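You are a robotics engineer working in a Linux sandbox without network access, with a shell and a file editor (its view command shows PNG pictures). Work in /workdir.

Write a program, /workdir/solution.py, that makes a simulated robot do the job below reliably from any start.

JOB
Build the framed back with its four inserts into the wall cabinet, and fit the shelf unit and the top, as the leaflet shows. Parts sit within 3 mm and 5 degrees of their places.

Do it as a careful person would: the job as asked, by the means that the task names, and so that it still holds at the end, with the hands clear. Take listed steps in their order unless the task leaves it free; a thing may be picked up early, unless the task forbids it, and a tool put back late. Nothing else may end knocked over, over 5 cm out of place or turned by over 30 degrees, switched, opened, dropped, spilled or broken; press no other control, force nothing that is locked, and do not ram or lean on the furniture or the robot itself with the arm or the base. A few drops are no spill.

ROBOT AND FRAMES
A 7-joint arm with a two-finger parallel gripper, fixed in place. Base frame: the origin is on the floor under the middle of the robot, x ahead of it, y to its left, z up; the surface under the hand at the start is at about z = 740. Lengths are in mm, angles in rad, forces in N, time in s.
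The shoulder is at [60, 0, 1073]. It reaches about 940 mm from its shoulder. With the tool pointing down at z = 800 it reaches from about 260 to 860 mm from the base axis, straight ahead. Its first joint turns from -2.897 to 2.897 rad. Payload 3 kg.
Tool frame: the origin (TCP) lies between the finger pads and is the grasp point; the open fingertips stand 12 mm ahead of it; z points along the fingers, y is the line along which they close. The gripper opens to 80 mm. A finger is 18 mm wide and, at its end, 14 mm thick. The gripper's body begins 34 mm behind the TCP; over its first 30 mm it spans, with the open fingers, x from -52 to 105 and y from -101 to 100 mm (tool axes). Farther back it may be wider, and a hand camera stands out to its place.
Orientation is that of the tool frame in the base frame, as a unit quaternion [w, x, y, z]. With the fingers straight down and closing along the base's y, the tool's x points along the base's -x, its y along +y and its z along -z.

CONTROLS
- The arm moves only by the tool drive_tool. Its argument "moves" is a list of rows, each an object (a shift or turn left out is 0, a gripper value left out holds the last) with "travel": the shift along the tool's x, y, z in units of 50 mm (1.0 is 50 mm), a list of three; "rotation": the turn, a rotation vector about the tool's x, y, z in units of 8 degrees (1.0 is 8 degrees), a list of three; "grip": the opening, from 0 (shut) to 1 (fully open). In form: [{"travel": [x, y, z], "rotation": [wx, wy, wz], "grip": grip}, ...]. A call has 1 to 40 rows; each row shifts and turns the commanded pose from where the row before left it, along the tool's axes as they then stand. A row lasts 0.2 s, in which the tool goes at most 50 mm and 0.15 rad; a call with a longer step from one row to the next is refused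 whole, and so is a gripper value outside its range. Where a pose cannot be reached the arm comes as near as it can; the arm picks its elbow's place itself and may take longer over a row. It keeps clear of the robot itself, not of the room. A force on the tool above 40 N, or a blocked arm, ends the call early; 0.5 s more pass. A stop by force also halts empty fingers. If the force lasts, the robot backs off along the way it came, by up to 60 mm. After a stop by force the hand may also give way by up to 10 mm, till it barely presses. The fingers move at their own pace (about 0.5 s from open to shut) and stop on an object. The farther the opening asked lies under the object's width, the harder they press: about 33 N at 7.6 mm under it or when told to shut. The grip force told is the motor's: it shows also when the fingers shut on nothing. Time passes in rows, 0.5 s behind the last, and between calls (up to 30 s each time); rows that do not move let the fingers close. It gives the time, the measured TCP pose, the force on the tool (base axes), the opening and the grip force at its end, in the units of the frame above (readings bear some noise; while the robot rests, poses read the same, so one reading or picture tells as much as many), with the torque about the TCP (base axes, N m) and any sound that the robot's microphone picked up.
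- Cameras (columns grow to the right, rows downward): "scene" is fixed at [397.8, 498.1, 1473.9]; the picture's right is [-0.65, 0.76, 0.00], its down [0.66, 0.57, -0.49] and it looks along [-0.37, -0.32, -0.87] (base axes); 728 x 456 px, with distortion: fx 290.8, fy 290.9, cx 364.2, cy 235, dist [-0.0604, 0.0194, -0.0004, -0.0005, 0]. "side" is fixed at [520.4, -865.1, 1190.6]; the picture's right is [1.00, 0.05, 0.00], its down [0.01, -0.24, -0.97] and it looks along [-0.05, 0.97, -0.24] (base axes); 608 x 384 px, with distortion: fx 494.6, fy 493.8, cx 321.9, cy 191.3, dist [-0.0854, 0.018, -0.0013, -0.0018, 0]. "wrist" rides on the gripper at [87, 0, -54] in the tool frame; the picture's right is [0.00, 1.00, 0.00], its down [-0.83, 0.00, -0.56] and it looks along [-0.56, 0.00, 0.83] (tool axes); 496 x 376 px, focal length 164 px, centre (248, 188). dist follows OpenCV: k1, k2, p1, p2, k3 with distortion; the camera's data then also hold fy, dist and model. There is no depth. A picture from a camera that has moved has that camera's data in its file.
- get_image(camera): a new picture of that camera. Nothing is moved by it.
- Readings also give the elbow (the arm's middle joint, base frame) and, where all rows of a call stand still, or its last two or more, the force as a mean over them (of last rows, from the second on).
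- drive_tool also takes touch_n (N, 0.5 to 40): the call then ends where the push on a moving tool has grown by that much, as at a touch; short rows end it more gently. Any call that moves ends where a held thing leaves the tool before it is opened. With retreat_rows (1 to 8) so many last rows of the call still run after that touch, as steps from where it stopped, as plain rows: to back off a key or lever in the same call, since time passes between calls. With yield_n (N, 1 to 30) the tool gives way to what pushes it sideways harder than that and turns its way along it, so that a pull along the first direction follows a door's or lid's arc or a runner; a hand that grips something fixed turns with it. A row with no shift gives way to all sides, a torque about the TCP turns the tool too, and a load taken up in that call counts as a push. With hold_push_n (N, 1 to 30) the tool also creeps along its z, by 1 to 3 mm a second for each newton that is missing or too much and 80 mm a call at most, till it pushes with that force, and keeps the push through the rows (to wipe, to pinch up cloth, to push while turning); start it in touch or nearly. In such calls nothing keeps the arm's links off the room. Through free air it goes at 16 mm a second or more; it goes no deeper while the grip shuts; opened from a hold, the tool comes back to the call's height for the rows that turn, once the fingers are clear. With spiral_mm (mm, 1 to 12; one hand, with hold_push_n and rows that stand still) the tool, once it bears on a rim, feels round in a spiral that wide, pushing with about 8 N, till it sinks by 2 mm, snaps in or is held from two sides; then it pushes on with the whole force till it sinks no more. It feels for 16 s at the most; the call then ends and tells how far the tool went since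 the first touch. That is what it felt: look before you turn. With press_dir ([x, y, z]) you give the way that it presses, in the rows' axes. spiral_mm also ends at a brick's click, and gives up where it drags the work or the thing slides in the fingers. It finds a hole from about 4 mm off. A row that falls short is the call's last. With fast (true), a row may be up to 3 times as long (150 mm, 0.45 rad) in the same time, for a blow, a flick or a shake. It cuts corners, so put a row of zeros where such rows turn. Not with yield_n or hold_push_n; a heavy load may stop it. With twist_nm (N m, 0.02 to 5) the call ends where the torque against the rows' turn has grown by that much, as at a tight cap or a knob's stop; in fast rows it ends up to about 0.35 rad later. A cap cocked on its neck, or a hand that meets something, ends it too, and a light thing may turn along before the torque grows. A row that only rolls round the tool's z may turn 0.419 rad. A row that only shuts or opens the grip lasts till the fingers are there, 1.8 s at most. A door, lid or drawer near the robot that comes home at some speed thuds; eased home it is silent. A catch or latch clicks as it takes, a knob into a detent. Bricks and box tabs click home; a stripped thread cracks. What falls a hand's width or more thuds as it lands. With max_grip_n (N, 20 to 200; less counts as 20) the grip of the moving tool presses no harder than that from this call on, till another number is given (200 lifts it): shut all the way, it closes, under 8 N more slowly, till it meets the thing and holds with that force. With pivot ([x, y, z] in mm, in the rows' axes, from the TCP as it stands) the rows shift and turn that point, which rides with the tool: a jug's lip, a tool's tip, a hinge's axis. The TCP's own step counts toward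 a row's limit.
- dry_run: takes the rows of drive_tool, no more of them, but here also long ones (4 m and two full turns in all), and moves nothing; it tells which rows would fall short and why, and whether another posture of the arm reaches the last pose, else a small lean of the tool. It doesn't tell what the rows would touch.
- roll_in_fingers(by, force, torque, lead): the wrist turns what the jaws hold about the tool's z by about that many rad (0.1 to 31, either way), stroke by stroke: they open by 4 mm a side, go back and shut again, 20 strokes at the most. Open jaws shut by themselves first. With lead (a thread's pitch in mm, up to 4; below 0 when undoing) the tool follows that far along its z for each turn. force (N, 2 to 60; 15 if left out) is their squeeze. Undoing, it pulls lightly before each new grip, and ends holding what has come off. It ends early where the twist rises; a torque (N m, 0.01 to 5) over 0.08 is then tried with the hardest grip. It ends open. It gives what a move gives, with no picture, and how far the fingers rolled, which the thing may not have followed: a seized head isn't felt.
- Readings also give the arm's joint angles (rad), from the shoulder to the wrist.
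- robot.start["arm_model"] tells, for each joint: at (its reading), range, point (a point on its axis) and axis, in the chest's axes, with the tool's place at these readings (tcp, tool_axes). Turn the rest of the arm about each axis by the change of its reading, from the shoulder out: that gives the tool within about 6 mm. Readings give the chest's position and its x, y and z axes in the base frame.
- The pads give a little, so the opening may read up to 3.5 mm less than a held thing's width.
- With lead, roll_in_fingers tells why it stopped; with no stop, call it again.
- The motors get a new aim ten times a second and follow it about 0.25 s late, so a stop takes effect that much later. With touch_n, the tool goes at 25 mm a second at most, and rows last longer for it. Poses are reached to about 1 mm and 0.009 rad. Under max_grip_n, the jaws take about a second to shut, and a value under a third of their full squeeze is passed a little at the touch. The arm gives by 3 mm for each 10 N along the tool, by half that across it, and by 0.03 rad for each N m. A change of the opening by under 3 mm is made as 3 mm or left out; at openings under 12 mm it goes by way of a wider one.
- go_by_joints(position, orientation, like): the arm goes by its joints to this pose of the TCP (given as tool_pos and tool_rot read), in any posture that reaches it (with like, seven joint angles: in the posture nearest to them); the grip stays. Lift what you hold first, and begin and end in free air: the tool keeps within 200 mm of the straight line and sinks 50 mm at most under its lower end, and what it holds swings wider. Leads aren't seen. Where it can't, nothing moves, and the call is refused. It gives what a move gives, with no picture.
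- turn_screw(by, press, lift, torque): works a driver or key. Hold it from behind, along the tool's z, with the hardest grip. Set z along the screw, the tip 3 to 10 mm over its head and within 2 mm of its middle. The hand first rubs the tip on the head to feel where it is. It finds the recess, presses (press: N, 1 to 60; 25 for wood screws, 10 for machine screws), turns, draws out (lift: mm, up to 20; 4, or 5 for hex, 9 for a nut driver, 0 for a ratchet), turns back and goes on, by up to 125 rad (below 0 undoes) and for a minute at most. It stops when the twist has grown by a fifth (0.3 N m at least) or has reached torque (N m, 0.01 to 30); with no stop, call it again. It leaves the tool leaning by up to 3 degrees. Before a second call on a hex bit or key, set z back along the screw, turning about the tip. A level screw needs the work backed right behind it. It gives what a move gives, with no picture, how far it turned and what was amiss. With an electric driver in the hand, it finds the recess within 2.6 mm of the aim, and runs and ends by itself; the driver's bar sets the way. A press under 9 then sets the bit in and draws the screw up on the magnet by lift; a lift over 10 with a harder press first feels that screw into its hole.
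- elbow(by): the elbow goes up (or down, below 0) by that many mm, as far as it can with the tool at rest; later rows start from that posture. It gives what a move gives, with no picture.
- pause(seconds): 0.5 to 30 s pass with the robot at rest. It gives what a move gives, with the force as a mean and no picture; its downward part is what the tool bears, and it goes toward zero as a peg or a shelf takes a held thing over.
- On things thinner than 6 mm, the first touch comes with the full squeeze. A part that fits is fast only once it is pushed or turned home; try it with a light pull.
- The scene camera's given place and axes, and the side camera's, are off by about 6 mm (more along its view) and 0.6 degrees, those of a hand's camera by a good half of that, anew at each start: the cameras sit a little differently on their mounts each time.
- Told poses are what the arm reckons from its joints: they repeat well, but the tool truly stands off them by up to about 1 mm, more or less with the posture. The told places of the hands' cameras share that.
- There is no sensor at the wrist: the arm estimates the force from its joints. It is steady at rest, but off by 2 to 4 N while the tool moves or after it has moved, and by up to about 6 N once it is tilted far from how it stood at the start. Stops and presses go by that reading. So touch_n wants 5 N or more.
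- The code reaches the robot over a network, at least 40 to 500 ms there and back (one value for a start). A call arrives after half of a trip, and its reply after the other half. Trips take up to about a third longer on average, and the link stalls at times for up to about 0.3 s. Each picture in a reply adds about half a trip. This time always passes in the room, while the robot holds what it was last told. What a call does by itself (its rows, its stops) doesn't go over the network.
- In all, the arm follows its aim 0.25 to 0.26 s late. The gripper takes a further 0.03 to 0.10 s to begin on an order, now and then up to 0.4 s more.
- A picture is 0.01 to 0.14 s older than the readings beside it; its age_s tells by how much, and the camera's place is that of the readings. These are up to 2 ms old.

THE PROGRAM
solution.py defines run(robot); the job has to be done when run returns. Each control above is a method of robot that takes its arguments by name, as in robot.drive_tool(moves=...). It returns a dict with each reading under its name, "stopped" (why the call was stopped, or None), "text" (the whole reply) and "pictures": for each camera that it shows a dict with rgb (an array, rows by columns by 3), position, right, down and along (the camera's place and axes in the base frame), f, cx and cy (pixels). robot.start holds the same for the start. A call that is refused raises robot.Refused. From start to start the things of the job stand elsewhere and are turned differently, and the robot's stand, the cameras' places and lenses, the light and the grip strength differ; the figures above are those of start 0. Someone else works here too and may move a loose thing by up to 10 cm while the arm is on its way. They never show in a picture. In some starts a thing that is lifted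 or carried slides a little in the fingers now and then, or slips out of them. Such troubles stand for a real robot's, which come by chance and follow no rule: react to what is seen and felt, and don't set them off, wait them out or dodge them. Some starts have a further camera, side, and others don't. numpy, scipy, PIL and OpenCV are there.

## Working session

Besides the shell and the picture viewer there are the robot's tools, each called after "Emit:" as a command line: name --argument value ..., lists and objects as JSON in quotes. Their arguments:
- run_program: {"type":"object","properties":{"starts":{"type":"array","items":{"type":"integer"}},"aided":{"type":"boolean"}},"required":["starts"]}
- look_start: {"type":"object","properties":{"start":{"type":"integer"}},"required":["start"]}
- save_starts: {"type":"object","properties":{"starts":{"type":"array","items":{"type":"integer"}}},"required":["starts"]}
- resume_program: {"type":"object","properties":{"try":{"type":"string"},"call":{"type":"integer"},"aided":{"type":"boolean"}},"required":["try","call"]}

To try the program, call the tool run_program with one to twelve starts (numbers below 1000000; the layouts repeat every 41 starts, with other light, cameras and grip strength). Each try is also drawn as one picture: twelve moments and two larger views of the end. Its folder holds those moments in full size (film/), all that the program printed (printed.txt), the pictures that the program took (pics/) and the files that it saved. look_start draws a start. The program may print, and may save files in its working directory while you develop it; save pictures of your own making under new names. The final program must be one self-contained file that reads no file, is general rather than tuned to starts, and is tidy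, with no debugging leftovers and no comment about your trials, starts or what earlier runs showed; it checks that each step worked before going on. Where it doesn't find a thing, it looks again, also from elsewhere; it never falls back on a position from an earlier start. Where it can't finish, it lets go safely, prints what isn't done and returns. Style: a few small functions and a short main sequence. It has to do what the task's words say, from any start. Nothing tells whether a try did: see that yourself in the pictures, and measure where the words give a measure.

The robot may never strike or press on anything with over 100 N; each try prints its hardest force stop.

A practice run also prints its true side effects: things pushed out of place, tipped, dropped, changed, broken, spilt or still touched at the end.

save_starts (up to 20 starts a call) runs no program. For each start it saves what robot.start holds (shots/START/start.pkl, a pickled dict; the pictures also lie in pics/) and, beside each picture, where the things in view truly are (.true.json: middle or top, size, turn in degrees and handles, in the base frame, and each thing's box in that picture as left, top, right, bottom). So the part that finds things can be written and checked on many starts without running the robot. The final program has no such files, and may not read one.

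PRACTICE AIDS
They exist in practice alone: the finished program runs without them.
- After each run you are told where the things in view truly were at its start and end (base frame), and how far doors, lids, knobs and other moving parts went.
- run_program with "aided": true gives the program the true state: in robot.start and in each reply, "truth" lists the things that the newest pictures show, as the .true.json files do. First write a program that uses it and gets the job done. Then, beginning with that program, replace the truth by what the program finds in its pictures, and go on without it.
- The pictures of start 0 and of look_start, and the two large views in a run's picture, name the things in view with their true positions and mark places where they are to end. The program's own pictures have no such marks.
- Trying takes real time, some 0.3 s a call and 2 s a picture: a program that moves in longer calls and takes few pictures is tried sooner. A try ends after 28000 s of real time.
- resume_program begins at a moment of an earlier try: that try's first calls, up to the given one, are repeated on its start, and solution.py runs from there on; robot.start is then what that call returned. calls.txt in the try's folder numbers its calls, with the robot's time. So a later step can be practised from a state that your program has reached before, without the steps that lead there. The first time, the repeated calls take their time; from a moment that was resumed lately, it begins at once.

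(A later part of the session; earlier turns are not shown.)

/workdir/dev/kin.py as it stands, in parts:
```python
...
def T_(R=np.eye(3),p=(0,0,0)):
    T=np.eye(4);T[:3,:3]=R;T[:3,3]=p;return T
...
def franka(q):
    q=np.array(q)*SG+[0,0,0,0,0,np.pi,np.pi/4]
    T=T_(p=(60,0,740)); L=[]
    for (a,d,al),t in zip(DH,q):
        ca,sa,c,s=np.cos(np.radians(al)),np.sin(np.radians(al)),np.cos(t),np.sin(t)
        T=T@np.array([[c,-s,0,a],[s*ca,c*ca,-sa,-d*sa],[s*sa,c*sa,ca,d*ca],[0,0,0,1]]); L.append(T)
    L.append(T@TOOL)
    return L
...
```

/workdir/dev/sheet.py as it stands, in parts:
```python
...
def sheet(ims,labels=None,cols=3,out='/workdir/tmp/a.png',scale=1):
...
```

Emit:
run_program --starts '[1]' --aided true

```text
start 1: the program ran to its end; ended at 74 s after 62 calls; force stops 0; side effects: none; picture: runs/008_start1/film.png
truly, at the start (base frame, mm): wall cabinet carcass middle [329.0, 315.0, 847.0], turned -38.0 degrees; long rail middle [286.0, 548.0, 755.0], turned 48.0 degrees; long rail middle [172.0, 603.0, 755.0], turned 48.0 degrees; tenoned rail middle [219.0, 574.0, 754.0], turned 45.0 degrees; long stile middle [119.0, 617.0, 828.0], turned 135.0 degrees; short muntin middle [42.0, 540.0, 785.0], turned -45.0 degrees; long stile middle [157.0, 655.0, 828.0], turned -45.0 degrees; short muntin middle [81.0, 578.0, 785.0], turned -45.0 degrees; cherry insert middle [588.0, 204.0, 777.0], turned -45.0 degrees; cherry insert middle [553.0, 168.0, 777.0], turned -45.0 degrees; cherry insert middle [518.0, 133.0, 777.0], turned -45.0 degrees; cherry insert middle [482.0, 98.0, 777.0], turned -45.0 degrees; shelf unit middle [733.0, 236.0, 788.0], turned 13.0 degrees; cabinet top board middle [554.0, 486.0, 759.0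], turned 83.0 degrees
truly, at the end (base frame, mm): wall cabinet carcass middle [329.0, 315.0, 847.0], turned -38.0 degrees; long rail middle [286.0, 548.0, 755.0], turned 48.0 degrees; long rail middle [172.0, 603.0, 755.0], turned 48.0 degrees; tenoned rail middle [219.0, 574.0, 754.0], turned 45.0 degrees; long stile middle [119.0, 617.0, 828.0], turned 135.0 degrees; short muntin middle [42.0, 540.0, 785.0], turned -45.0 degrees; long stile middle [157.0, 655.0, 828.0], turned -45.0 degrees; short muntin middle [81.0, 578.0, 785.0], turned -45.0 degrees; cherry insert middle [588.0, 204.0, 777.0], turned -45.0 degrees; cherry insert middle [553.0, 168.0, 777.0], turned -45.0 degrees; cherry insert middle [518.0, 133.0, 777.0], turned -45.0 degrees; cherry insert middle [482.0, 98.0, 777.0], turned -45.0 degrees; shelf unit middle [733.0, 236.0, 788.0], turned 13.0 degrees; cabinet top board middle [554.0, 486.0, 759.0], turned 83.0 degrees; scrap tray middle [635.0, 48.0, 751.0], turned -45.0 degrees; split insert middle [742.0, 358.0, 742.0], turned -45.0 degrees
0.6, 0.4] T [0.18, 0.06, -0.06] t 45.5
rz+.1    e [ 0.1  0.1 -0.2] r [-0.19 -0.31 -0.32] F [0.6, -0.5, 0.3] T [0.18, 0.05, -0.07] t 46.7
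rz+.1    e [ 0.1  0.1 -0.2] r [-0.19 -0.31  0.09] F [0.8, -0.6, 0.2] T [0.17, 0.2, 0.06] t 47.9
rz+.1    e [ 0.1  0.1 -0.2] r [-0.19 -0.31 -0.01] F [0.8, -0.4, 0.3] T [0.16, 0.2, 0.06] t 49.1
rz+.1    e [ 0.1  0.1 -0.2] r [-0.19 -0.31 -0.11] F [0.7, -0.7, 0.2] T [0.19, 0.18, 0.06] t 50.3
rx+.1    e [ 0.1  0.1 -0.2] r [-0.29 -0.31 -0.11] F [0.8, -0.6, 0.3] T [0.18, 0.2, 0.06] t 51.5
rx+.1    e [ 0.2  0.  -0.2] r [-0.06  0.13 -0.17] F [-0.4, -1.2, 0.8] T [0.23, 0.02, 0.04] t 52.7
rx+.1    e [ 0.2  0.  -0.2] r [-0.16  0.13 -0.17] F [-0.2, -1.3, 0.9] T [0.24, 0.05, 0.03] t 53.9
rx+.1    e [ 0.2  0.  -0.2] r [-0.26  0.13 -0.17] F [-0.2, -0.9, 0.9] T [0.19, 0.05, 0.03] t 55.1
rx+.1    e [ 0.2  0.  -0.2] r [-0.36  0.13 -0.17] F [-0.5, -1.0, 0.7] T [0.21, 0.02, 0.04] t 56.3
rx+.1    e [ 0.1 -0.1 -0.1] r [-0.16 -0.21 -0.12] F [-0.3, -1.0, 0.7] T [0.1, 0.05, 0.0] t 57.5
z-3      e [ 0.1  0.2 -0.1] r [-0.1  -0.25 -0.23] F [-0.2, -0.5, 0.8] T [0.05, 0.07, 0.0] t 58.7
z-3      e [ 0.1 -0.2  0.2] r [-0.18 -0.25 -0.14] F [-0.3, -0.4, 0.3] T [0.0, 0.05, 0.08] t 59.9
z-3      e [0.2 0.2 0.4] r [-0.08 -0.27 -0.18] F [-0.2, 0.2, 0.2] T [-0.01, -0.02, 0.13] t 61.1
z-3      e [-0.1  0.3  0.5] r [-0.19 -0.21 -0.16] F [-1.7, 0.6, 0.3] T [0.03, -0.06, 0.16] t 62.6
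z-3      e [ 0.1  0.  -0.1] r [-0.12 -0.19 -0.15] F [-1.4, -0.1, 0.8] T [0.07, -0.1, 0.24] t 63.8
z-3      e [0.2 0.  0. ] r [-0.1  -0.2  -0.09] F [-0.1, 0.6, 1.4] T [0.01, -0.01, 0.14] t 65.0
z-10t    e [ 0.2  0.2 -0.3] r [-0.12 -0.28 -0.19] F [-0.3, 0.6, 0.7] T [-0.01, 0.01, 0.19] t 66.6
z-10t    e [ 0.5  0.5 -0.3] r [-0.17 -0.31 -0.1 ] F [-0.7, -0.5, 0.4] T [0.09, 0.05, 0.14] t 68.2
z-10t    e [0.4 0.2 0.2] r [-0.13 -0.23 -0.12] F [0.1, -0.4, -0.3] T [0.11, 0.02, 0.1] t 69.8
z-10t    e [ 0.7  0.6 -0.1] r [-0.11 -0.26 -0.15] F [-0.4, -0.6, 1.0] T [0.06, -0.12, 0.08] t 71.4
still    e [0.7 0.6 0.1] r [-0.11 -0.26 -0.15] F [-0.5, -0.5, 0.9] T [0.05, -0.12, 0.08] t 72.2
still    e [0.7 0.6 0. ] r [-0.11 -0.26 -0.15] F [-0.1, -0.4, 0.9] T [0.04, -0.09, 0.09] t 73.0
still    e [0.7 0.6 0. ] r [-0.11 -0.26 -0.15] F [-0.3, -0.4, 1.0] T [0.04, -0.1, 0.08] t 73.8
would fall short: row 1 (row 1: the arm is stretched; short by 13.0 mm and 0.0 rad; no clear posture reaches the last pose from here; it does with the tool turned by [0.052, -0.524, 0.0] rad about the base axes)
['Refused', 'start']
```

```bash
cd /workdir; cat runs/008*/printed.txt | head -42 | cut -c1-200
```

```text
arrive   e [-0.2  0.2 -0.8] r [-0.02 -0.06 -0.06] F [-1.6, -0.9, -1.1] T [0.14, -0.22, -0.08] t 1.9 cam [ 1.54 -0.55 -1.41] [0.05 0.08 0.02]
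pause    e [-0.2  0.  -0.6] r [0.08 0.   0.1 ] F [-1.5, -0.6, -1.2] T [0.12, -0.23, -0.1] t 3.2 cam [ 1.64 -0.37 -1.58] [-0.03 -0.01 -0.08]
pause    e [-0.1  0.  -0.6] r [0.08 0.   0.1 ] F [-1.5, -0.7, -1.2] T [0.11, -0.23, -0.11] t 4.4
pause    e [-0.1  0.  -0.6] r [0.08 0.   0.1 ] F [-1.5, -0.7, -1.0] T [0.12, -0.23, -0.1] t 5.5 cam [ 1.54 -0.37 -1.58] [-0.03 -0.01 -0.08]
arrive   e [-0.3  0.4  0.3] r [ 0.05  0.02 -0.03] F [-0.2, -2.2, -0.9] T [0.27, -0.14, -0.06] t 9.3 cam [ 1.42 -0.88 -1.75] [ 0.12 -0.02  0.16]
pause    e [-0.1  0.4  0.3] r [-0.06  0.04 -0.08] F [0.4, -2.8, -0.7] T [0.29, -0.01, 0.1] t 10.6 cam [ 1.36 -0.41 -1.5 ] [-0.   -0.02  0.15]
pause    e [-0.1  0.4  0.3] r [-0.06  0.04 -0.08] F [0.3, -3.0, -0.6] T [0.29, -0.01, 0.1] t 11.9
pause    e [-0.1  0.4  0.3] r [-0.06  0.04 -0.08] F [0.4, -2.8, -0.9] T [0.3, -0.01, 0.1] t 13.0 cam [ 1.36 -0.41 -1.5 ] [ 0.   -0.02  0.15]
arrive   e [0.2 0.2 0.3] r [ 0.07 -0.05  0.08] F [-0.9, -2.2, 0.5] T [0.18, -0.02, -0.15] t 16.0 cam [ 1.38 -0.78 -1.47] [-0.09 -0.06 -0.06]
pause    e [0.2 0.2 0.3] r [-0.09 -0.18 -0.19] F [-0.6, -2.1, 0.5] T [0.19, 0.0, -0.18] t 17.3 cam [ 1.53 -0.56 -1.58] [0.04 0.02 0.1 ]
pause    e [0.2 0.2 0.3] r [-0.09 -0.18 -0.19] F [-0.6, -2.0, 0.2] T [0.18, 0.02, -0.17] t 18.5
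pause    e [0.2 0.2 0.3] r [-0.09 -0.18 -0.19] F [-0.7, -2.2, 0.3] T [0.2, 0.0, -0.17] t 19.6 cam [ 1.53 -0.56 -1.68] [0.04 0.03 0.1 ]
z4       e [ 0.   0.2 -0.2] r [-0.19 -0.31 -0.14] F [0.3, -2.3, -0.8] T [0.29, 0.02, 0.05] t 26.2
y+.2     e [ 0.   0.  -0.2] r [-0.19 -0.31 -0.14] F [0.2, -2.3, -0.8] T [0.3, 0.01, 0.06] t 27.4
y+.2     e [ 0.  -0.2 -0.2] r [-0.19 -0.31 -0.14] F [0.3, -1.9, -0.6] T [0.26, 0.03, 0.05] t 28.6
y+.2     e [ 0.  -0.4 -0.2] r [-0.19 -0.31 -0.14] F [0.2, -2.2, -0.7] T [0.3, 0.0, 0.06] t 29.8
y+.2     e [0.6 0.2 0. ] r [-0.25 -0.23 -0.  ] F [0.3, -2.4, -0.8] T [0.29, -0.07, 0.0] t 31.0
y+.2     e [0.6 0.  0. ] r [-0.25 -0.23 -0.  ] F [0.3, -2.1, -0.6] T [0.26, -0.07, 0.01] t 32.3
y+.2     e [ 0.6 -0.2  0. ] r [-0.25 -0.23 -0.  ] F [0.3, -2.3, -0.6] T [0.26, -0.07, 0.0] t 33.5
y+.2     e [ 0.1  0.4 -0.1] r [-0.21 -0.18 -0.01] F [0.6, -2.2, 0.2] T [0.24, -0.08, -0.03] t 34.6
y+.2     e [ 0.1  0.2 -0.1] r [-0.21 -0.18 -0.01] F [0.3, -1.8, 0.0] T [0.19, -0.12, -0.04] t 35.9
y-.2     e [ 0.1  0.4 -0.1] r [-0.21 -0.18 -0.01] F [0.4, -2.1, 0.2] T [0.23, -0.1, -0.04] t 37.0
y-.2     e [ 0.1  0.6 -0.1] r [-0.21 -0.18 -0.01] F [0.3, -2.2, 0.0] T [0.23, -0.1, -0.04] t 38.3
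y-.2     e [ 0.1  0.8 -0.1] r [-0.21 -0.18 -0.01] F [0.3, -2.1, 0.1] T [0.24, -0.1, -0.04] t 39.5
y-.2     e [ 0.5  0.1 -0.3] r [-0.25 -0.23 -0.  ] F [0.3, -1.5, 0.4] T [0.25, -0.04, 0.05] t 40.7
y-.2     e [ 0.5  0.3 -0.3] r [-0.25 -0.23 -0.  ] F [0.3, -1.4, 0.5] T [0.22, -0.04, 0.06] t 41.9
y-.2     e [ 0.1  0.1 -0.2] r [-0.19 -0.31 -0.02] F [0.6, -0.6, 0.4] T [0.18, 0.06, -0.05] t 43.1
rz+.1    e [ 0.1  0.1 -0.2] r [-0.19 -0.31 -0.24] F [0.5, -0.6, 0.2] T [0.19, 0.04, -0.05] t 44.3
rz+.1    e [ 0.1  0.1 -0.2] r [-0.19 -0.31 -0.34] F [0.7, -0.6, 0.4] T [0.18, 0.06, -0.06] t 45.5
rz+.1    e [ 0.1  0.1 -0.2] r [-0.19 -0.31 -0.32] F [0.6, -0.5, 0.3] T [0.18, 0.05, -0.07] t 46.7
rz+.1    e [ 0.1  0.1 -0.2] r [-0.19 -0.31  0.09] F [0.8, -0.6, 0.2] T [0.17, 0.2, 0.06] t 47.9
rz+.1    e [ 0.1  0.1 -0.2] r [-0.19 -0.31 -0.01] F [0.8, -0.4, 0.3] T [0.16, 0.2, 0.06] t 49.1
rz+.1    e [ 0.1  0.1 -0.2] r [-0.19 -0.31 -0.11] F [0.7, -0.7, 0.2] T [0.19, 0.18, 0.06] t 50.3
rx+.1    e [ 0.1  0.1 -0.2] r [-0.29 -0.31 -0.11] F [0.8, -0.6, 0.3] T [0.18, 0.2, 0.06] t 51.5
rx+.1    e [ 0.2  0.  -0.2] r [-0.06  0.13 -0.17] F [-0.4, -1.2, 0.8] T [0.23, 0.02, 0.04] t 52.7
rx+.1    e [ 0.2  0.  -0.2] r [-0.16  0.13 -0.17] F [-0.2, -1.3, 0.9] T [0.24, 0.05, 0.03] t 53.9
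rx+.1    e [ 0.2  0.  -0.2] r [-0.26  0.13 -0.17] F [-0.2, -0.9, 0.9] T [0.19, 0.05, 0.03] t 55.1
rx+.1    e [ 0.2  0.  -0.2] r [-0.36  0.13 -0.17] F [-0.5, -1.0, 0.7] T [0.21, 0.02, 0.04] t 56.3
rx+.1    e [ 0.1 -0.1 -0.1] r [-0.16 -0.21 -0.12] F [-0.3, -1.0, 0.7] T [0.1, 0.05, 0.0] t 57.5
z-3      e [ 0.1  0.2 -0.1] r [-0.1  -0.25 -0.23] F [-0.2, -0.5, 0.8] T [0.05, 0.07, 0.0] t 58.7
z-3      e [ 0.1 -0.2  0.2] r [-0.18 -0.25 -0.14] F [-0.3, -0.4, 0.3] T [0.0, 0.05, 0.08] t 59.9
z-3      e [0.2 0.2 0.4] r [-0.08 -0.27 -0.18] F [-0.2, 0.2, 0.2] T [-0.01, -0.02, 0.13] t 61.1
```

```bash
cd /workdir/dev; cat > fit.py <<'EOF'
import numpy as np, cv2
from scipy.spatial.transform import Rotation as Rot
from kin import franka, T_
np.set_printoptions(suppress=True,precision=2,linewidth=170)
def rv(w): return Rot.from_rotvec(w).as_matrix()
def P2(x,y,z,yaw,flip=0): return T_(rv([0,0,np.radians(yaw)])@rv([np.radians(flip),0,0]),(x,y,z))
def app(T,P): return P@T[:3,:3].T+T[:3,3]
MOUNT=T_(np.array([[0,1,0],[-.827,0,-.5622],[-.5622,0,.827]]).T,(86.6,0,-54))
class Shape:
    def __init__(s,add,cut=(),step=2.):
        add=np.array(add,float).reshape(-1,3,2); cut=np.array(cut,float).reshape(-1,3,2)
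        add.sort(2);cut.sort(2)
        s.g=[np.unique(np.r_[add[:,a].ravel(),np.clip(cut[:,a].ravel(),add[:,a].min(),add[:,a].max())]) for a in range(3)]
        mid=np.stack(np.meshgrid(*[(g[1:]+g[:-1])/2 for g in s.g],indexing='ij'),-1)[...,None,:]
        ins=lambda B:((mid>B[:,:,0])&(mid<B[:,:,1])).all(-1).any(-1)
        occ=ins(add)&~ins(cut); s.occ=occ
        o=np.pad(occ,1); I=[];F=[];A=[];N=[];CV=[]
        for a in range(3):
            b,c=(a+1)%3,(a+2)%3; m=o.transpose(a,b,c)[1:-1]
            q=[m[:,:-1,:-1],m[:,1:,:-1],m[:,:-1,1:],m[:,1:,1:]]; n=sum(x.astype(int) for x in q)
            for i,j,k in np.argwhere(n%2==1):
                out=np.zeros(3); out[b]=int(q[0][i,j,k])+int(q[2][i,j,k])-int(q[1][i,j,k])-int(q[3][i,j,k]); out[c]=int(q[0][i,j,k])+int(q[1][i,j,k])-int(q[2][i,j,k])-int(q[3][i,j,k])
                L=s.g[a][i+1]-s.g[a][i]; ns=max(1,int(round(L/step)))
                for t in (np.arange(ns)+.5)/ns:
                    idx=[0,0,0]; idx[a],idx[b],idx[c]=i,j,k; I.append(idx);F.append(t);A.append(a);N.append(out);CV.append(n[i,j,k]==1)
        s.I,s.F,s.A,s.N,s.CV=map(np.array,(I,F,A,N,CV))
        left=occ.copy(); s.bi=[]
        while left.any():
            lo=np.argwhere(left)[0]; hi=lo+1
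            for a in range(3):
                for sgn in (1,-1):
                  while True:
                    l,h=lo.copy(),hi.copy()
                    if sgn>0: h[a]+=1
                    else: l[a]-=1
                    if l[a]<0 or h[a]>occ.shape[a] or not occ[l[0]:h[0],l[1]:h[1],l[2]:h[2]].all(): break
                    lo,hi=l,h
            left[lo[0]:hi[0],lo[1]:hi[1],lo[2]:hi[2]]=False; s.bi.append((lo,hi))
        s.g0=[g.copy() for g in s.g]; s.build()
    def build(s):
        s.P=np.stack([np.interp(s.I[:,a]+s.F*(s.A==a),np.arange(len(s.g[a])),s.g[a]) for a in range(3)],1)
        s.boxes=np.array([[[s.g[a][lo[a]],s.g[a][hi[a]]] for a in range(3)] for lo,hi in s.bi])
def blocked(boxes,eye,P):
    d=P-eye; inv=1/np.where(np.abs(d)<1e-9,1e-9,d)
    t0=(boxes[None,:,:,0]-eye)*inv[:,None]; t1=(boxes[None,:,:,1]-eye)*inv[:,None]
    a=np.minimum(t0,t1).max(2); b=np.maximum(t0,t1).min(2)
    return ((a<b)&(a<1)&(b>0)).any(1)
def handboxes(w):
    h=w/2
    return np.array([[[-30,32],[-103,103],[-110,-33]],[[-11,11],[h-1,h+17],[-12,13]],[[-11,11],[-h-17,-h+1],[-12,13]],[[-13,13],[h,h+29],[-40,-8]],[[-13,13],[-h-29,-h],[-40,-8]]],float)
class View:
    def __init__(s,c,src='tool'):
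        s.rgb=c['rgb']; s.im=c['rgb'].astype('f4'); s.f=c['f']; s.c=np.array([c['cx']-.5,c['cy']-.5]); s.w=c.get('w',80)
        C=np.array([c['right'],c['down'],c['along']]).T; C=Rot.from_matrix(C).as_matrix()
        R=C@MOUNT[:3,:3].T
        if src=='fk': s.tool=T_(franka(c['q'])[-1][:3,:3],c['tool_pos'])
        elif src=='cam': s.tool=T_(R,c['position']-R@MOUNT[:3,3]-c.get('off',np.array([1.5,-.45,-1.55])))
        else: s.tool=T_(R,c['tool_pos'])
        s.d=np.zeros(6); s.k1=0
    def pose(s): 
        T=s.tool.copy(); T[:3,3]+=s.d[:3]; T[:3,:3]=rv(s.d[3:])@T[:3,:3]; return T
    def px(s,Q):
        n=Q[:,:2]/Q[:,2:]
        return s.c+s.f*n*(1+s.k1*(n**2).sum(1,keepdims=True))
def visible(v,he,bodies,k):
    sh,T=bodies[k]; tool=v.pose(); cam=tool@he; inv=np.linalg.inv
    M=inv(cam)@T; Q=app(M,sh.P); ok=Q[:,2]>15
    Q[~ok,2]=15; u=v.px(Q); ok&=(u>5).all(1)&(u[:,0]<490)&(u[:,1]<300)
    i=np.flatnonzero(ok); W=app(T,sh.P[i]+.03*sh.N[i])
    for bx,To in [(s2.boxes,T2) for s2,T2 in bodies]+[(handboxes(v.w),tool)]:
        if len(i)==0: break
        Ti=inv(To); keep=~blocked(bx,app(Ti,cam[:3,3]),app(Ti,W)); i=i[keep];W=W[keep]
    Q=Q[i];u=u[i]; t=v.px(Q+.1*M[:3,:3].T[sh.A[i]])-u; ln=np.linalg.norm(t,axis=1); t/=ln[:,None]+1e-12
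    n=np.c_[-t[:,1],t[:,0]]
    sg=np.sign(((v.px(Q+.1*sh.N[i]@M[:3,:3].T)-u)*n).sum(1)); n*=sg[:,None]
    return i,Q,u,n,ln*10
def search(v,u,n,r):
    s=np.arange(-r-1.5,r+1.51,.5); t=np.c_[-n[:,1],n[:,0]]; prof=0
    for k in (-1.2,0,1.2):
        X=(u[:,None]+s[None,:,None]*n[:,None]+k*t[:,None]).astype('f4')
        prof=prof+cv2.remap(v.im,X[...,0],X[...,1],cv2.INTER_CUBIC)/3
    d=(prof[:,2:]-prof[:,:-2]); g=np.linalg.norm(d,axis=2)/1.73; s=s[1:-1]
    pk=(g[:,1:-1]>=g[:,:-2])&(g[:,1:-1]>g[:,2:])
    sc=np.sqrt(g[:,1:-1])*pk*np.exp(-.5*(s[1:-1]/(r*.7))**2); j=sc.argmax(1)+1; a=np.arange(len(u))
    y0,y1,y2=g[a,j-1],g[a,j],g[a,j+1]
    off=s[j]+.25*(y0-y2)/np.minimum(y0-2*y1+y2,-1e-6)
    return off,y1*(sc.max(1)>0),np.sign(d[a,j].sum(1))
def draw(v,he,bodies,z=3,box=None):
    im=cv2.resize(v.rgb,None,fx=z,fy=z,interpolation=cv2.INTER_CUBIC)
    for k in range(len(bodies)):
        i,Q,u,n,ln=visible(v,he,bodies,k)
        for p in u: cv2.circle(im,(int((p[0]+.5)*z*16-8),int((p[1]+.5)*z*16-8)),12,(0,255,0),-1,cv2.LINE_AA,4)
    return im[:310*z] if box is None else im[box[1]*z:box[3]*z,box[0]*z:box[2]*z]
def bundle(views,he,bodies,r,dims=False,perview=.0,intr=False,only=None,st={'b':0.}):
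    shapes=list({id(s):s for s,T in bodies}.values()); off={}; n=10+6*len(bodies)+6*len(views); o2=10+6*len(bodies)
    for s in shapes:
        off[id(s)]=[]
        for a in range(3): off[id(s)].append(n); n+=len(s.g[a])
    H=np.zeros((n,n)); b=np.zeros(n); res=[]; pv=[]
    for vi,v in enumerate(views):
        tool=v.pose(); cam=tool@he; rr=[]
        for k,(sh,T) in enumerate(bodies):
            if only is not None and k not in only: continue
            i,Q,u,nn,ln=visible(v,he,bodies,k)
            if len(i)<3: continue
            e,g,pol=search(v,u,nn,r)
            e=e-st['b']*pol*(g>25)
            from scipy.spatial import cKDTree
            tr=cKDTree(u); lone=np.ones(len(u))
            for p,q in tr.query_pairs(3.2):
                if abs((u[p]-u[q])@nn[p])>.25: lone[p]=lone[q]=.05
            sig=max(.3,r/4)
            w=(g>4)*np.minimum(g/25,1)**2*np.minimum(ln*2/3,1)*lone/(1+(e/sig)**2)**2*np.where(sh.CV[i],1,.2)
            gc=np.c_[nn*v.f/Q[:,2:],-(nn*Q[:,:2]).sum(1)*v.f/Q[:,2]**2]; gw=gc@cam[:3,:3].T; X=app(cam,Q)
            J=np.zeros((len(i),n))
            J[:,0:3]=-gc; J[:,3:6]=-np.cross(Q,gc)
            xy=Q[:,:2]/Q[:,2:]; J[:,6]=(nn*xy).sum(1); J[:,7]=v.f*J[:,6]*(xy**2).sum(1); J[:,8]=pol*(g>25)
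            J[:,10+6*k:16+6*k]=np.c_[gw,np.cross(X-T[:3,3],gw)]
            J[:,o2+6*vi:o2+6*vi+6]=-np.c_[gw,np.cross(X-tool[:3,3],gw)]
            gl=gw@T[:3,:3]
            for a in range(3): J[np.arange(len(i)),off[id(sh)][a]+sh.I[i,a]]+=gl[:,a]*(sh.A[i]!=a)
            H+=J.T@(J*w[:,None]); b+=J.T@(w*e); rr.append(np.c_[e,w*(1+(e/sig)**2)**2])
        rr=np.vstack(rr); res.append(rr); pv.append(np.median(np.abs(rr[rr[:,1]>.3,0])))
    pr=np.full(n,1e12); cur=np.zeros(n)
    pr[:3]=.01;pr[3:6]=1e3
    if intr: pr[6]=1e-3;pr[7]=1;pr[8]=1
    for k in range(len(bodies)): pr[10+6*k:16+6*k]=[.01,.01,.01,1e3,1e3,10]
    if perview:
        for vi,v in enumerate(views): pr[o2+6*vi:o2+6*vi+6]=np.array([1,1,1,3e5,3e5,3e5])/perview**2; cur[o2+6*vi:o2+6*vi+6]=v.d
    if dims:
        for s in shapes:
            for a in range(3): sl=slice(off[id(s)][a],off[id(s)][a]+len(s.g[a])); pr[sl]=.05; cur[sl]=s.g[a]-s.g0[a]
    Hi=np.linalg.inv(H+np.diag(pr)); x=Hi@(b-pr*cur)
    he=he@T_(rv(x[3:6]),x[:3]); st['b']+=x[8]
    for vi,v in enumerate(views): v.f+=x[6]; v.k1+=x[7]; v.d+=x[o2+6*vi:o2+6*vi+6]
    for k,(sh,T) in enumerate(bodies): d=x[10+6*k:16+6*k]; T[:3,3]+=d[:3]; T[:3,:3]=rv(d[3:])@T[:3,:3]
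    if dims:
        for s in shapes:
            s.info=[]
            for a in range(3): sl=slice(off[id(s)][a],off[id(s)][a]+len(s.g[a])); s.g[a]+=x[sl]; s.info.append(np.diag(H)[sl])
            s.build()
    res=np.vstack(res); print('r',r,'med',round(np.median(np.abs(res[res[:,1]>.3,0])),3),'he',he[:3,3],np.degrees(Rot.from_matrix(MOUNT[:3,:3].T@he[:3,:3]).as_rotvec()),'f %.2f k1 %.4f b %.2f'%(views[0].f,views[0].k1,st['b']))
    st['pv']=np.array(pv)
    return he
def pp(T): return np.r_[T[:3,3],Rot.from_matrix(T[:3,:3]).as_euler('xyz',degrees=True)]
EOF
cat > m1.py <<'EOF'
from fit import *; from sheet import *; import pickle
def both(*b): return [x for (x0,x1,*r) in b for x in ((x0,x1,*r),(-x1,-x0,*r))]
carc=Shape([(-160,160,-60,60,0,14)]+both((141,154,-56,54,14,205)),[(-147,147,-53,-40,6,300),(-5.5,5.5,-33,47,9,14),(130,141,-33,47,9,14)])
rail=Shape([(-146,146,-6,6,0,30)],[(-141,141,-2.7,2.7,23,30)])
toprail=Shape([(-146,146,-6,6,0,30)])
mid=Shape([(-118,118,-6,6,0,28),(-123.5,123.5,-2,2,7,21)],[(-118,118,-2.7,2.7,21,28),(-118,118,-2.7,2.7,0,7)])
stile=Shape([(-14,14,-6,6,10,156),(-8,8,-2,2,0,166)],[(-14,-8,-2.7,2.7,10,156)])
munt=Shape([(-13,13,-6,6,10,70),(-7,7,-2,2,0,80)],both((7,13,-2.7,2.7,10,70)))
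ins=Shape([(-57.5,57.5,-2,2,0,69)])
shelf=Shape([(-72,-62,-40,40,0,96),(62,72,-40,40,0,72),(-62,62,-40,40,64,72),(-62,62,-40,40,30,38)])
top=Shape([(-160,160,-60,60,0,12),(-110,110,-53,-41,12,38)])
bodies=[(carc,P2(329,315,740,-38)),(top,P2(554,486,740,83)),(shelf,P2(733,236,740,13)),(rail,P2(286,548,740,48)),(toprail,P2(172,603,740,48)),(mid,P2(219,574,740,45)),
 (stile,P2(119,617,745,135)),(stile,P2(157,655,745,-45)),(munt,P2(42,540,745,-45)),(munt,P2(81,578,745,-45))]+[(ins,P2(482+35.36*k,97.5+35.36*k,742.7,-45)) for k in range(4)]
views=[View(V(7,i),'cam') for i in range(43)]
he=MOUNT.copy()
if __name__=='__main__':
  for r in (7,5,4): he=bundle(views,he,bodies,r)
  for r in (6,5,4,4,3,3): he=bundle(views,he,bodies,r,dims=True)
  for r in (3,2,2,1.5,1.5): he=bundle(views,he,bodies,r,dims=True,intr=True,perview=.3)
  for s,T in bodies: print(pp(T))
  for n in 'carc rail toprail mid stile munt ins shelf top'.split():
    s=globals()[n]; print(n)
    for a in range(3): print('   ',s.g[a],np.sqrt(s.info[a]).round())
  pickle.dump((he,bodies,[(v.d,v.f,v.k1) for v in views]),open('m1.pkl','wb'))
  sheet([draw(views[i],he,bodies,2) for i in (5,15,20,37)],cols=2)
EOF
time python3 m1.py
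```

```text
r 7 med 2.417 he [ 86.27   0.27 -55.06] [0.36 0.09 0.08] f 164.00 k1 -0.0000 b -0.00
r 5 med 1.483 he [ 86.31   0.54 -55.44] [0.5  0.11 0.07] f 164.00 k1 -0.0000 b -0.00
r 4 med 1.083 he [ 86.44   0.73 -55.45] [0.56 0.12 0.06] f 164.00 k1 -0.0000 b -0.00
r 6 med 1.145 he [ 87.15   1.12 -54.98] [ 0.55  0.13 -0.01] f 164.00 k1 -0.0000 b -0.00
r 5 med 0.709 he [ 87.88   1.36 -54.71] [ 0.48  0.15 -0.07] f 164.00 k1 -0.0000 b -0.00
r 4 med 0.473 he [ 88.66   1.47 -54.52] [ 0.38  0.15 -0.11] f 164.00 k1 -0.0000 b -0.00
r 4 med 0.297 he [ 89.28   1.55 -54.07] [ 0.28  0.15 -0.12] f 164.00 k1 -0.0000 b -0.00
r 3 med 0.183 he [ 89.59   1.58 -53.82] [ 0.23  0.14 -0.12] f 164.00 k1 -0.0000 b -0.00
r 3 med 0.151 he [ 89.73   1.6  -53.72] [ 0.2   0.13 -0.12] f 164.00 k1 -0.0000 b -0.00
r 3 med 0.138 he [ 89.8    1.61 -53.73] [ 0.19  0.13 -0.11] f 164.06 k1 0.0000 b -0.07
r 2 med 0.089 he [ 89.8    1.62 -53.7 ] [ 0.19  0.13 -0.11] f 164.06 k1 0.0000 b -0.08
r 2 med 0.085 he [ 89.81   1.63 -53.72] [ 0.19  0.13 -0.11] f 164.06 k1 0.0000 b -0.08
r 1.5 med 0.083 he [ 89.81   1.63 -53.74] [ 0.19  0.13 -0.11] f 164.06 k1 0.0000 b -0.08
r 1.5 med 0.082 he [ 89.81   1.63 -53.76] [ 0.18  0.12 -0.11] f 164.06 k1 0.0000 b -0.09
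[328.79 313.9  740.68  -0.09   0.02 -37.85]
[553.67 484.78 740.37   0.01   0.02  82.88]
[732.74 235.22 740.11  -0.01   0.1   13.36]
[285.83 547.28 740.5    0.34   0.04  48.11]
[172.01 602.02 740.82  -0.12   0.04  47.75]
[220.42 573.86 737.76  -3.15   0.01  44.96]
[119.1  616.07 745.84   0.05   0.02 135.15]
[157.73 654.41 743.53  -0.06   0.   -44.93]
[ 39.83 538.48 742.86   0.06   0.13 -45.4 ]
[ 80.59 577.84 741.85   1.98   0.71 -43.43]
[482.6   96.55 742.13   1.46  -0.75 -45.29]
[518.65 133.13 742.92   2.74  -0.02 -45.23]
[553.02 165.51 742.     0.21  -1.08 -45.09]
[590.14 203.29 742.68   2.94   0.01 -45.06]
carc
    [-159.74 -153.65 -146.47 -139.93   -5.78    6.19  128.15  140.31  146.95  154.02  159.94] [13. 23.  6. 31. 11.  8. 11. 27.  6. 21.  8.]
    [-59.38 -57.59 -52.35 -38.84 -34.47  47.24  54.16  60.23] [46. 10. 27. 32.  9.  5. 20. 33.]
    [  0.33   5.31   9.9   13.83 204.67] [17.  1.  5. 42. 22.]
rail
    [-145.74 -140.59  140.64  145.69] [7. 3. 0. 3.]
    [-5.84 -2.73  2.74  5.83] [30. 24. 25. 34.]
    [ 0.59 22.52 29.88] [17.  1. 24.]
toprail
    [-145.58  145.58] [7. 4.]
    [-5.84  5.84] [44. 34.]
    [ 0.34 29.66] [13. 25.]
mid
    [-124.42 -118.44  120.22  122.64] [1. 3. 2. 0.]
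    [-4.14 -4.13 -2.3   1.56  4.46  4.56] [27. 23.  1.  1. 12. 16.]
    [-0.62  8.3  17.6  30.72] [ 9.  1.  1. 21.]
stile
    [-13.96  -7.4    7.57  13.8 ] [27.  1.  5. 23.]
    [-6.12 -2.82 -1.27  2.17  2.43  5.6 ] [21.  9.  4.  7. 12. 22.]
    [  0.05  13.16 154.99 163.81] [ 0.  2. 10.  6.]
munt
    [-13.81  -7.88   7.79  13.93] [5. 1. 1. 8.]
    [-2.99 -2.54 -2.55  1.31  0.81  5.93] [ 5.  2.  5.  5.  4. 10.]
    [ 0.05  9.24 71.85 78.87] [0. 0. 4. 2.]
ins
    [-58.84  58.83] [12.  8.]
    [-0.01  0.01] [26. 29.]
    [-0.75 69.75] [ 4. 28.]
shelf
    [-71.88 -62.19  62.29  71.78] [20. 13.  6.  9.]
    [-39.82  39.82] [22. 20.]
    [ 0.62 32.65 32.66 65.72 72.24 96.11] [ 4.  9.  9. 11. 17.  9.]
top
    [-159.83 -109.74  109.86  159.7 ] [21.  6.  2.  6.]
    [-60.3  -52.4  -40.69  59.39] [15. 16. 16. 13.]
    [ 0.31 11.78 37.91] [10. 21. 13.]
real	0m51.292s
user	1m39.162s
sys	0m0.522s
```

View /workdir/tmp/a.png

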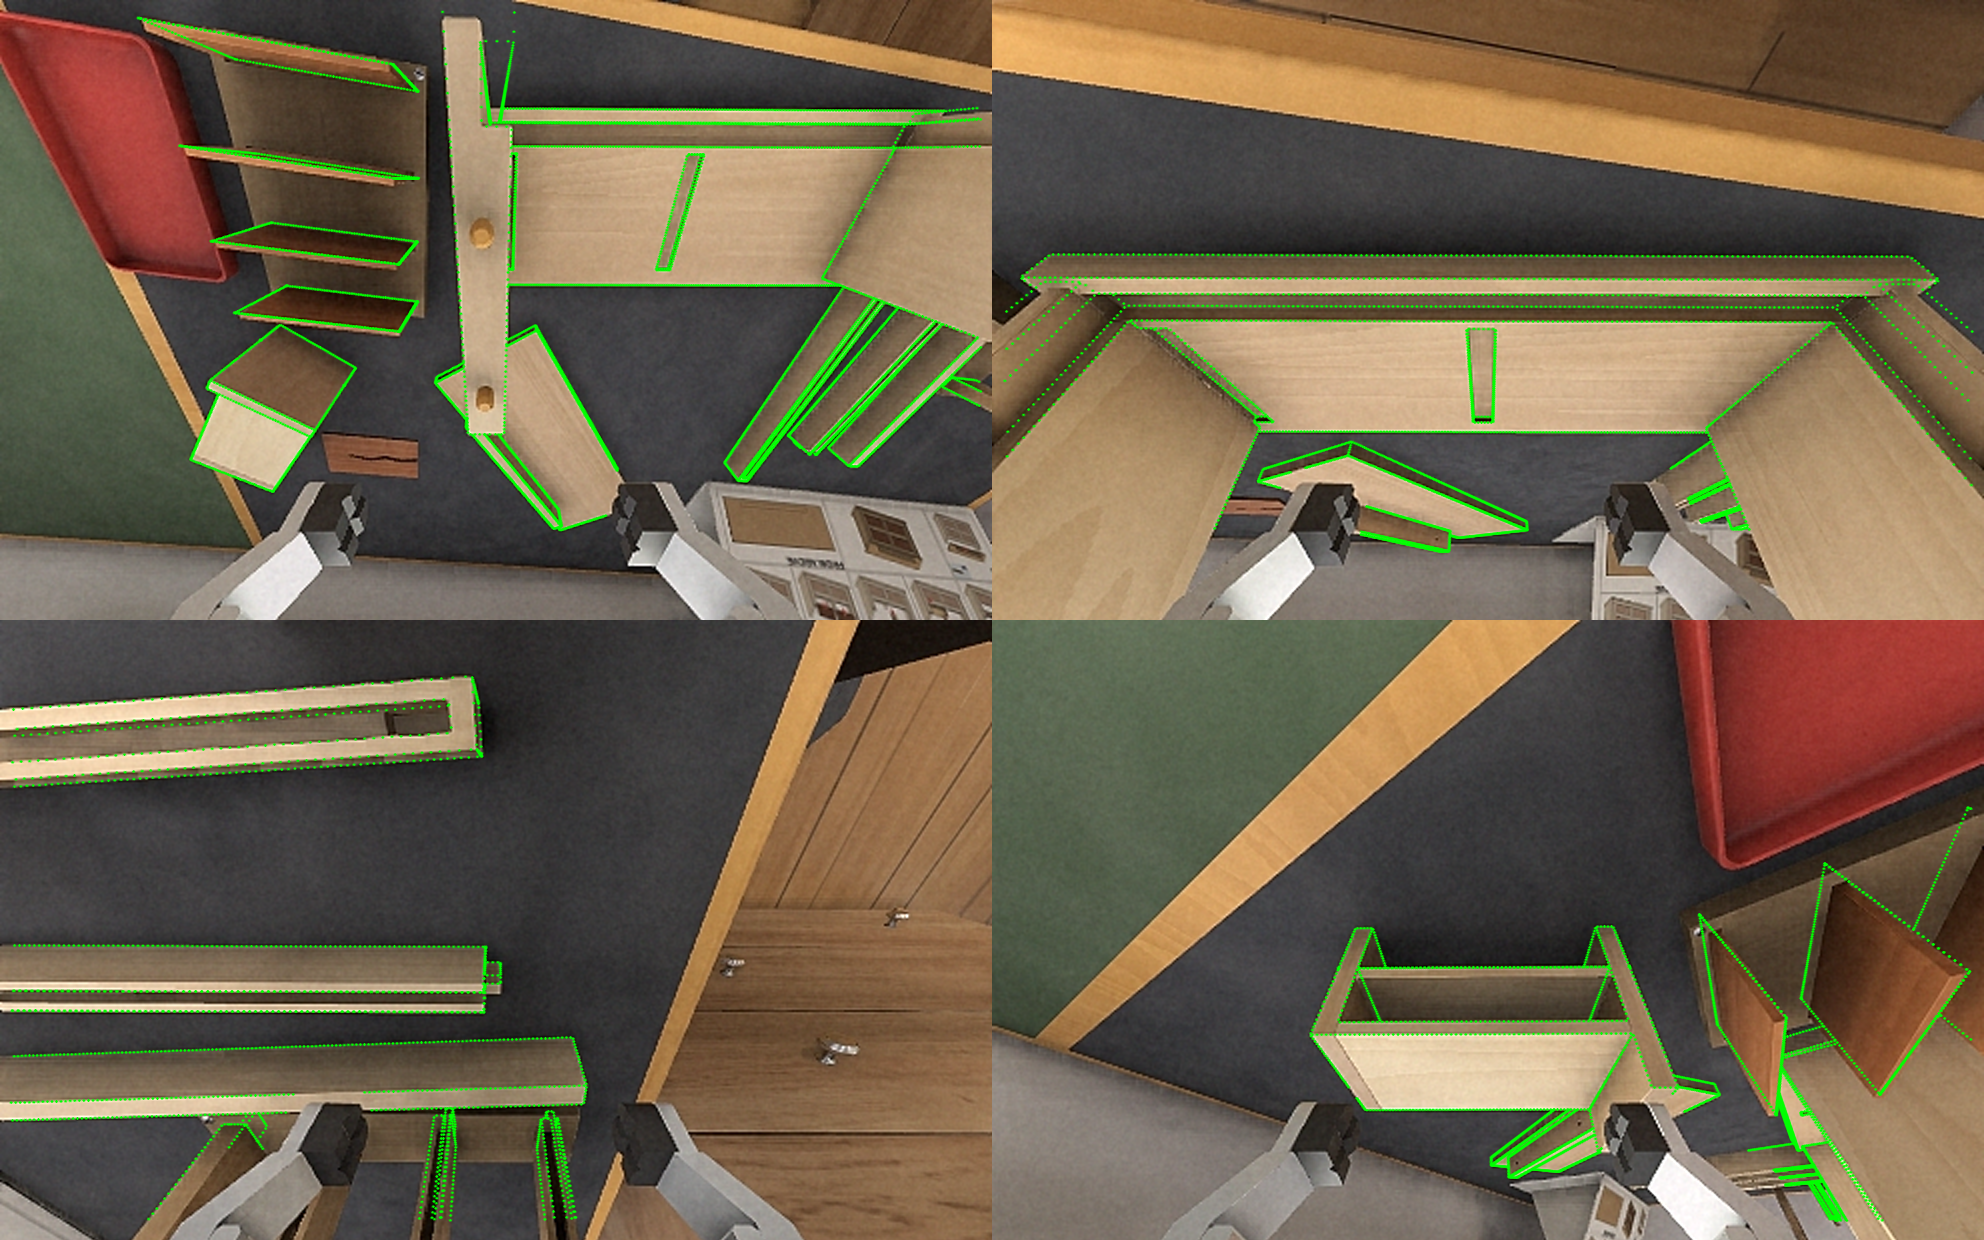

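```bash
cd /workdir/dev; cat > m1.py <<'EOF'
import os; os.environ['OMP_NUM_THREADS']='1'; os.environ['OPENBLAS_NUM_THREADS']='1'
from fit import *; from sheet import *; import pickle
def both(*b): return [x for (x0,x1,*r) in b for x in ((x0,x1,*r),(-x1,-x0,*r))]
dow=[(145,149,y-2,y+2,205,213) for y in (-18,32)]
carc=Shape([(-160,160,-60,60,0,14)]+both((140,154,-52.6,54,14,205)),[(-146.6,146.6,-52.6,-39.4,6,300),(-5.6,5.6,-34,47,9,14),(128.4,140,-34,47,9,14)])
rail=Shape([(-146,146,-6,6,0,30)],[(-140.6,140.6,-2.6,2.6,23,30)]+both((123,140.6,-2.6,2.6,18,30)))
toprail=Shape([(-146,146,-6,6,0,30)])
mid=Shape([(-117.5,117.5,-6,6,0,28),(-123.5,123.5,-2,2,7,21)],[(-117.5,117.5,-2.6,2.6,21,28),(-117.5,117.5,-2.6,2.6,0,7)])
stile=Shape([(-14,14,-6,6,10,156),(-8,8,-2,2,0,166)],[(-14,-8,-2.6,2.6,10,156)])
munt=Shape([(-13,13,-6,6,10,70),(-7,7,-2,2,0,80)],both((7,13,-2.6,2.6,10,70)))
ins=Shape([(-57.5,57.5,-2,2,0,69)])
shelf=Shape([(-72,-62,-40,40,0,96),(62,72,-40,40,0,72),(-62,62,-40,40,66,72),(-62,62,-40,40,33,39)])
top=Shape([(-160,160,-60,60,0,12),(-110,110,-52,-40,12,38)])
rack=Shape([(-20,20,-100,100,0,15)])
irack=Shape([(-60,60,-90,90,0,10)])
bodies=[(carc,P2(328.8,314,740.5,-37.85)),(top,P2(553.7,484.8,740.4,82.9)),(shelf,P2(732.7,235.2,740,13.4)),(rail,P2(285.8,547.3,740.5,48.1)),(toprail,P2(172,602,740.5,47.75)),(mid,P2(219,573.3,740.5,45)),
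 (stile,P2(119,616,745.5,135)),(stile,P2(157.2,654.2,745.5,-45)),(munt,P2(42.5,539.6,745.5,-45)),(munt,P2(80.7,577.8,745.5,-45))]+[(ins,P2(482.2+35.36*k,96.8+35.36*k,743,-45)) for k in range(4)]
views=[View(V(7,i),'cam') for i in range(43)]
he=MOUNT@T_(rv(np.radians([.18,.12,-.11])));he[:3,3]=[89.81,1.63,-53.76]
if __name__=='__main__':
  for r in (2,2): he=bundle(views,he,bodies,r,perview=.3)
  for r in (2.5,2,2,1.5,1.5,1.5): he=bundle(views,he,bodies,r,dims=True,intr=True,perview=.3)
  for s,T in bodies: print(pp(T))
  for n in 'carc rail toprail mid stile munt ins shelf top'.split():
    s=globals()[n]; print(n)
    for a in range(3): print('   ',s.g[a],np.sqrt(s.info[a]).round())
  D=np.array([v.d for v in views]);print(D[:,:3].std(0),np.degrees(D[:,3:]).std(0))
  pickle.dump((he,bodies,[(v.d,v.f,v.k1) for v in views]),open('m1.pkl','wb'))
  def crop(i,k,P,h=45,z=5):
      v=views[i]; u=v.px(app(np.linalg.inv(v.pose()@he)@bodies[k][1],np.array([P],float)))[0].astype(int); x,y=np.clip(u-h,0,None)
      return [cv2.resize(v.rgb[y:y+2*h,x:x+2*h],None,fx=z,fy=z,interpolation=cv2.INTER_CUBIC),draw(v,he,bodies,z,(x,y,x+2*h,y+2*h))]
  sheet(crop(23,6,(0,0,160))+crop(24,6,(0,0,140))+crop(27,8,(0,0,70))+crop(26,8,(0,0,60))+crop(20,3,(-130,0,30))+crop(20,5,(-120,0,20)),cols=4)
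EOF
time python3 m1.py
```

```text
r 2 med 0.27 he [ 89.76   1.67 -53.57] [ 0.2   0.12 -0.11] f 164.00 k1 0.0000 b 0.00
r 2 med 0.121 he [ 89.75   1.68 -53.56] [ 0.2   0.12 -0.11] f 164.00 k1 0.0000 b 0.00
r 2.5 med 0.107 he [ 89.79   1.63 -53.65] [ 0.19  0.13 -0.11] f 164.04 k1 0.0001 b -0.06
r 2 med 0.079 he [ 89.8    1.63 -53.67] [ 0.19  0.13 -0.11] f 164.05 k1 0.0001 b -0.07
r 2 med 0.077 he [ 89.8    1.62 -53.68] [ 0.19  0.13 -0.11] f 164.05 k1 0.0001 b -0.07
r 1.5 med 0.076 he [ 89.8    1.63 -53.7 ] [ 0.19  0.13 -0.11] f 164.05 k1 0.0001 b -0.07
r 1.5 med 0.076 he [ 89.8    1.63 -53.71] [ 0.19  0.13 -0.11] f 164.05 k1 0.0001 b -0.07
r 1.5 med 0.076 he [ 89.8    1.63 -53.71] [ 0.19  0.13 -0.11] f 164.05 k1 0.0001 b -0.07
[329.05 313.98 740.76  -0.09   0.02 -37.85]
[554.18 484.73 740.29   0.     0.02  82.88]
[732.74 235.24 740.18  -0.01   0.1   13.37]
[285.8  547.25 740.24   0.35   0.04  48.11]
[172.02 602.04 740.76  -0.11   0.05  47.76]
[219.56 573.2  740.6    0.07   0.02  44.95]
[119.25 616.28 745.7    0.06   0.03 135.12]
[157.62 654.14 745.65  -0.1   -0.05 -45.  ]
[ 42.88 540.06 745.75  -0.01   0.14 -45.08]
[ 81.15 578.21 745.68   0.04   0.03 -44.9 ]
[482.13  96.97 742.89  -0.01   0.12 -45.01]
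[517.48 132.15 742.72  -0.1   -0.09 -45.09]
[552.66 167.58 742.61  -0.18   0.04 -45.08]
[587.98 202.77 742.5   -0.25   0.02 -45.08]
carc
    [-159.9  -153.82 -146.51 -140.08   -5.93    6.    128.    140.13  146.79  153.89  159.84] [13. 22.  9. 31. 11.  8. 11. 27.  7. 21.  8.]
    [-59.62 -52.58 -39.08 -34.69  47.02  53.94  60.02] [46. 28. 33.  9.  5. 20. 33.]
    [  0.18   5.9    9.69  13.69 204.54] [17.  4.  4. 42. 22.]
rail
    [-145.71 -140.5  -123.03  122.94  140.56  145.74] [7. 4. 0. 0. 0. 3.]
    [-5.85 -2.73  2.74  5.83] [30. 24. 25. 34.]
    [ 0.8  17.81 22.32 30.08] [17.  0.  1. 24.]
toprail
    [-145.6   145.59] [7. 4.]
    [-5.85  5.85] [44. 34.]
    [ 0.34 29.66] [13. 25.]
mid
    [-123.23 -117.45  117.36  123.32] [3. 3. 2. 1.]
    [-5.97 -2.52 -2.1   2.08  2.53  5.99] [28.  9.  2.  2. 21. 24.]
    [ 0.11  6.04 21.9  27.95] [ 9.  1.  2. 22.]
stile
    [-14.03  -7.52   7.8   13.75] [27.  1.  6. 23.]
    [-5.88 -2.58 -2.    1.95  2.65  5.85] [21.  9.  9. 11. 12. 22.]
    [  0.    11.09 155.02 165.9 ] [ 0.  3. 11.  9.]
munt
    [-12.91  -7.04   7.02  12.94] [8. 3. 3. 9.]
    [-5.95 -2.63 -2.05  2.12  2.55  5.96] [14.  7.  8.  8.  6. 11.]
    [ 0.15 11.16 68.83 79.86] [0. 2. 5. 6.]
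ins
    [-57.6   57.58] [ 9. 13.]
    [-1.98  1.98] [30. 33.]
    [-0.66 69.65] [ 3. 23.]
shelf
    [-71.86 -62.16  62.24  71.77] [20. 13.  6.  9.]
    [-39.82  39.82] [21. 18.]
    [ 0.49 32.53 39.24 65.62 72.13 95.99] [ 4.  8.  7. 11. 17.  9.]
top
    [-159.84 -109.76  109.86  159.74] [21.  6.  2.  6.]
    [-59.82 -51.92 -40.18  59.93] [14. 16. 16. 13.]
    [ 0.32 11.78 37.9 ] [10. 21. 13.]
[0.12 0.1  0.14] [0.01 0.01 0.01]
real	0m25.022s
user	0m24.827s
sys	0m0.208s
```

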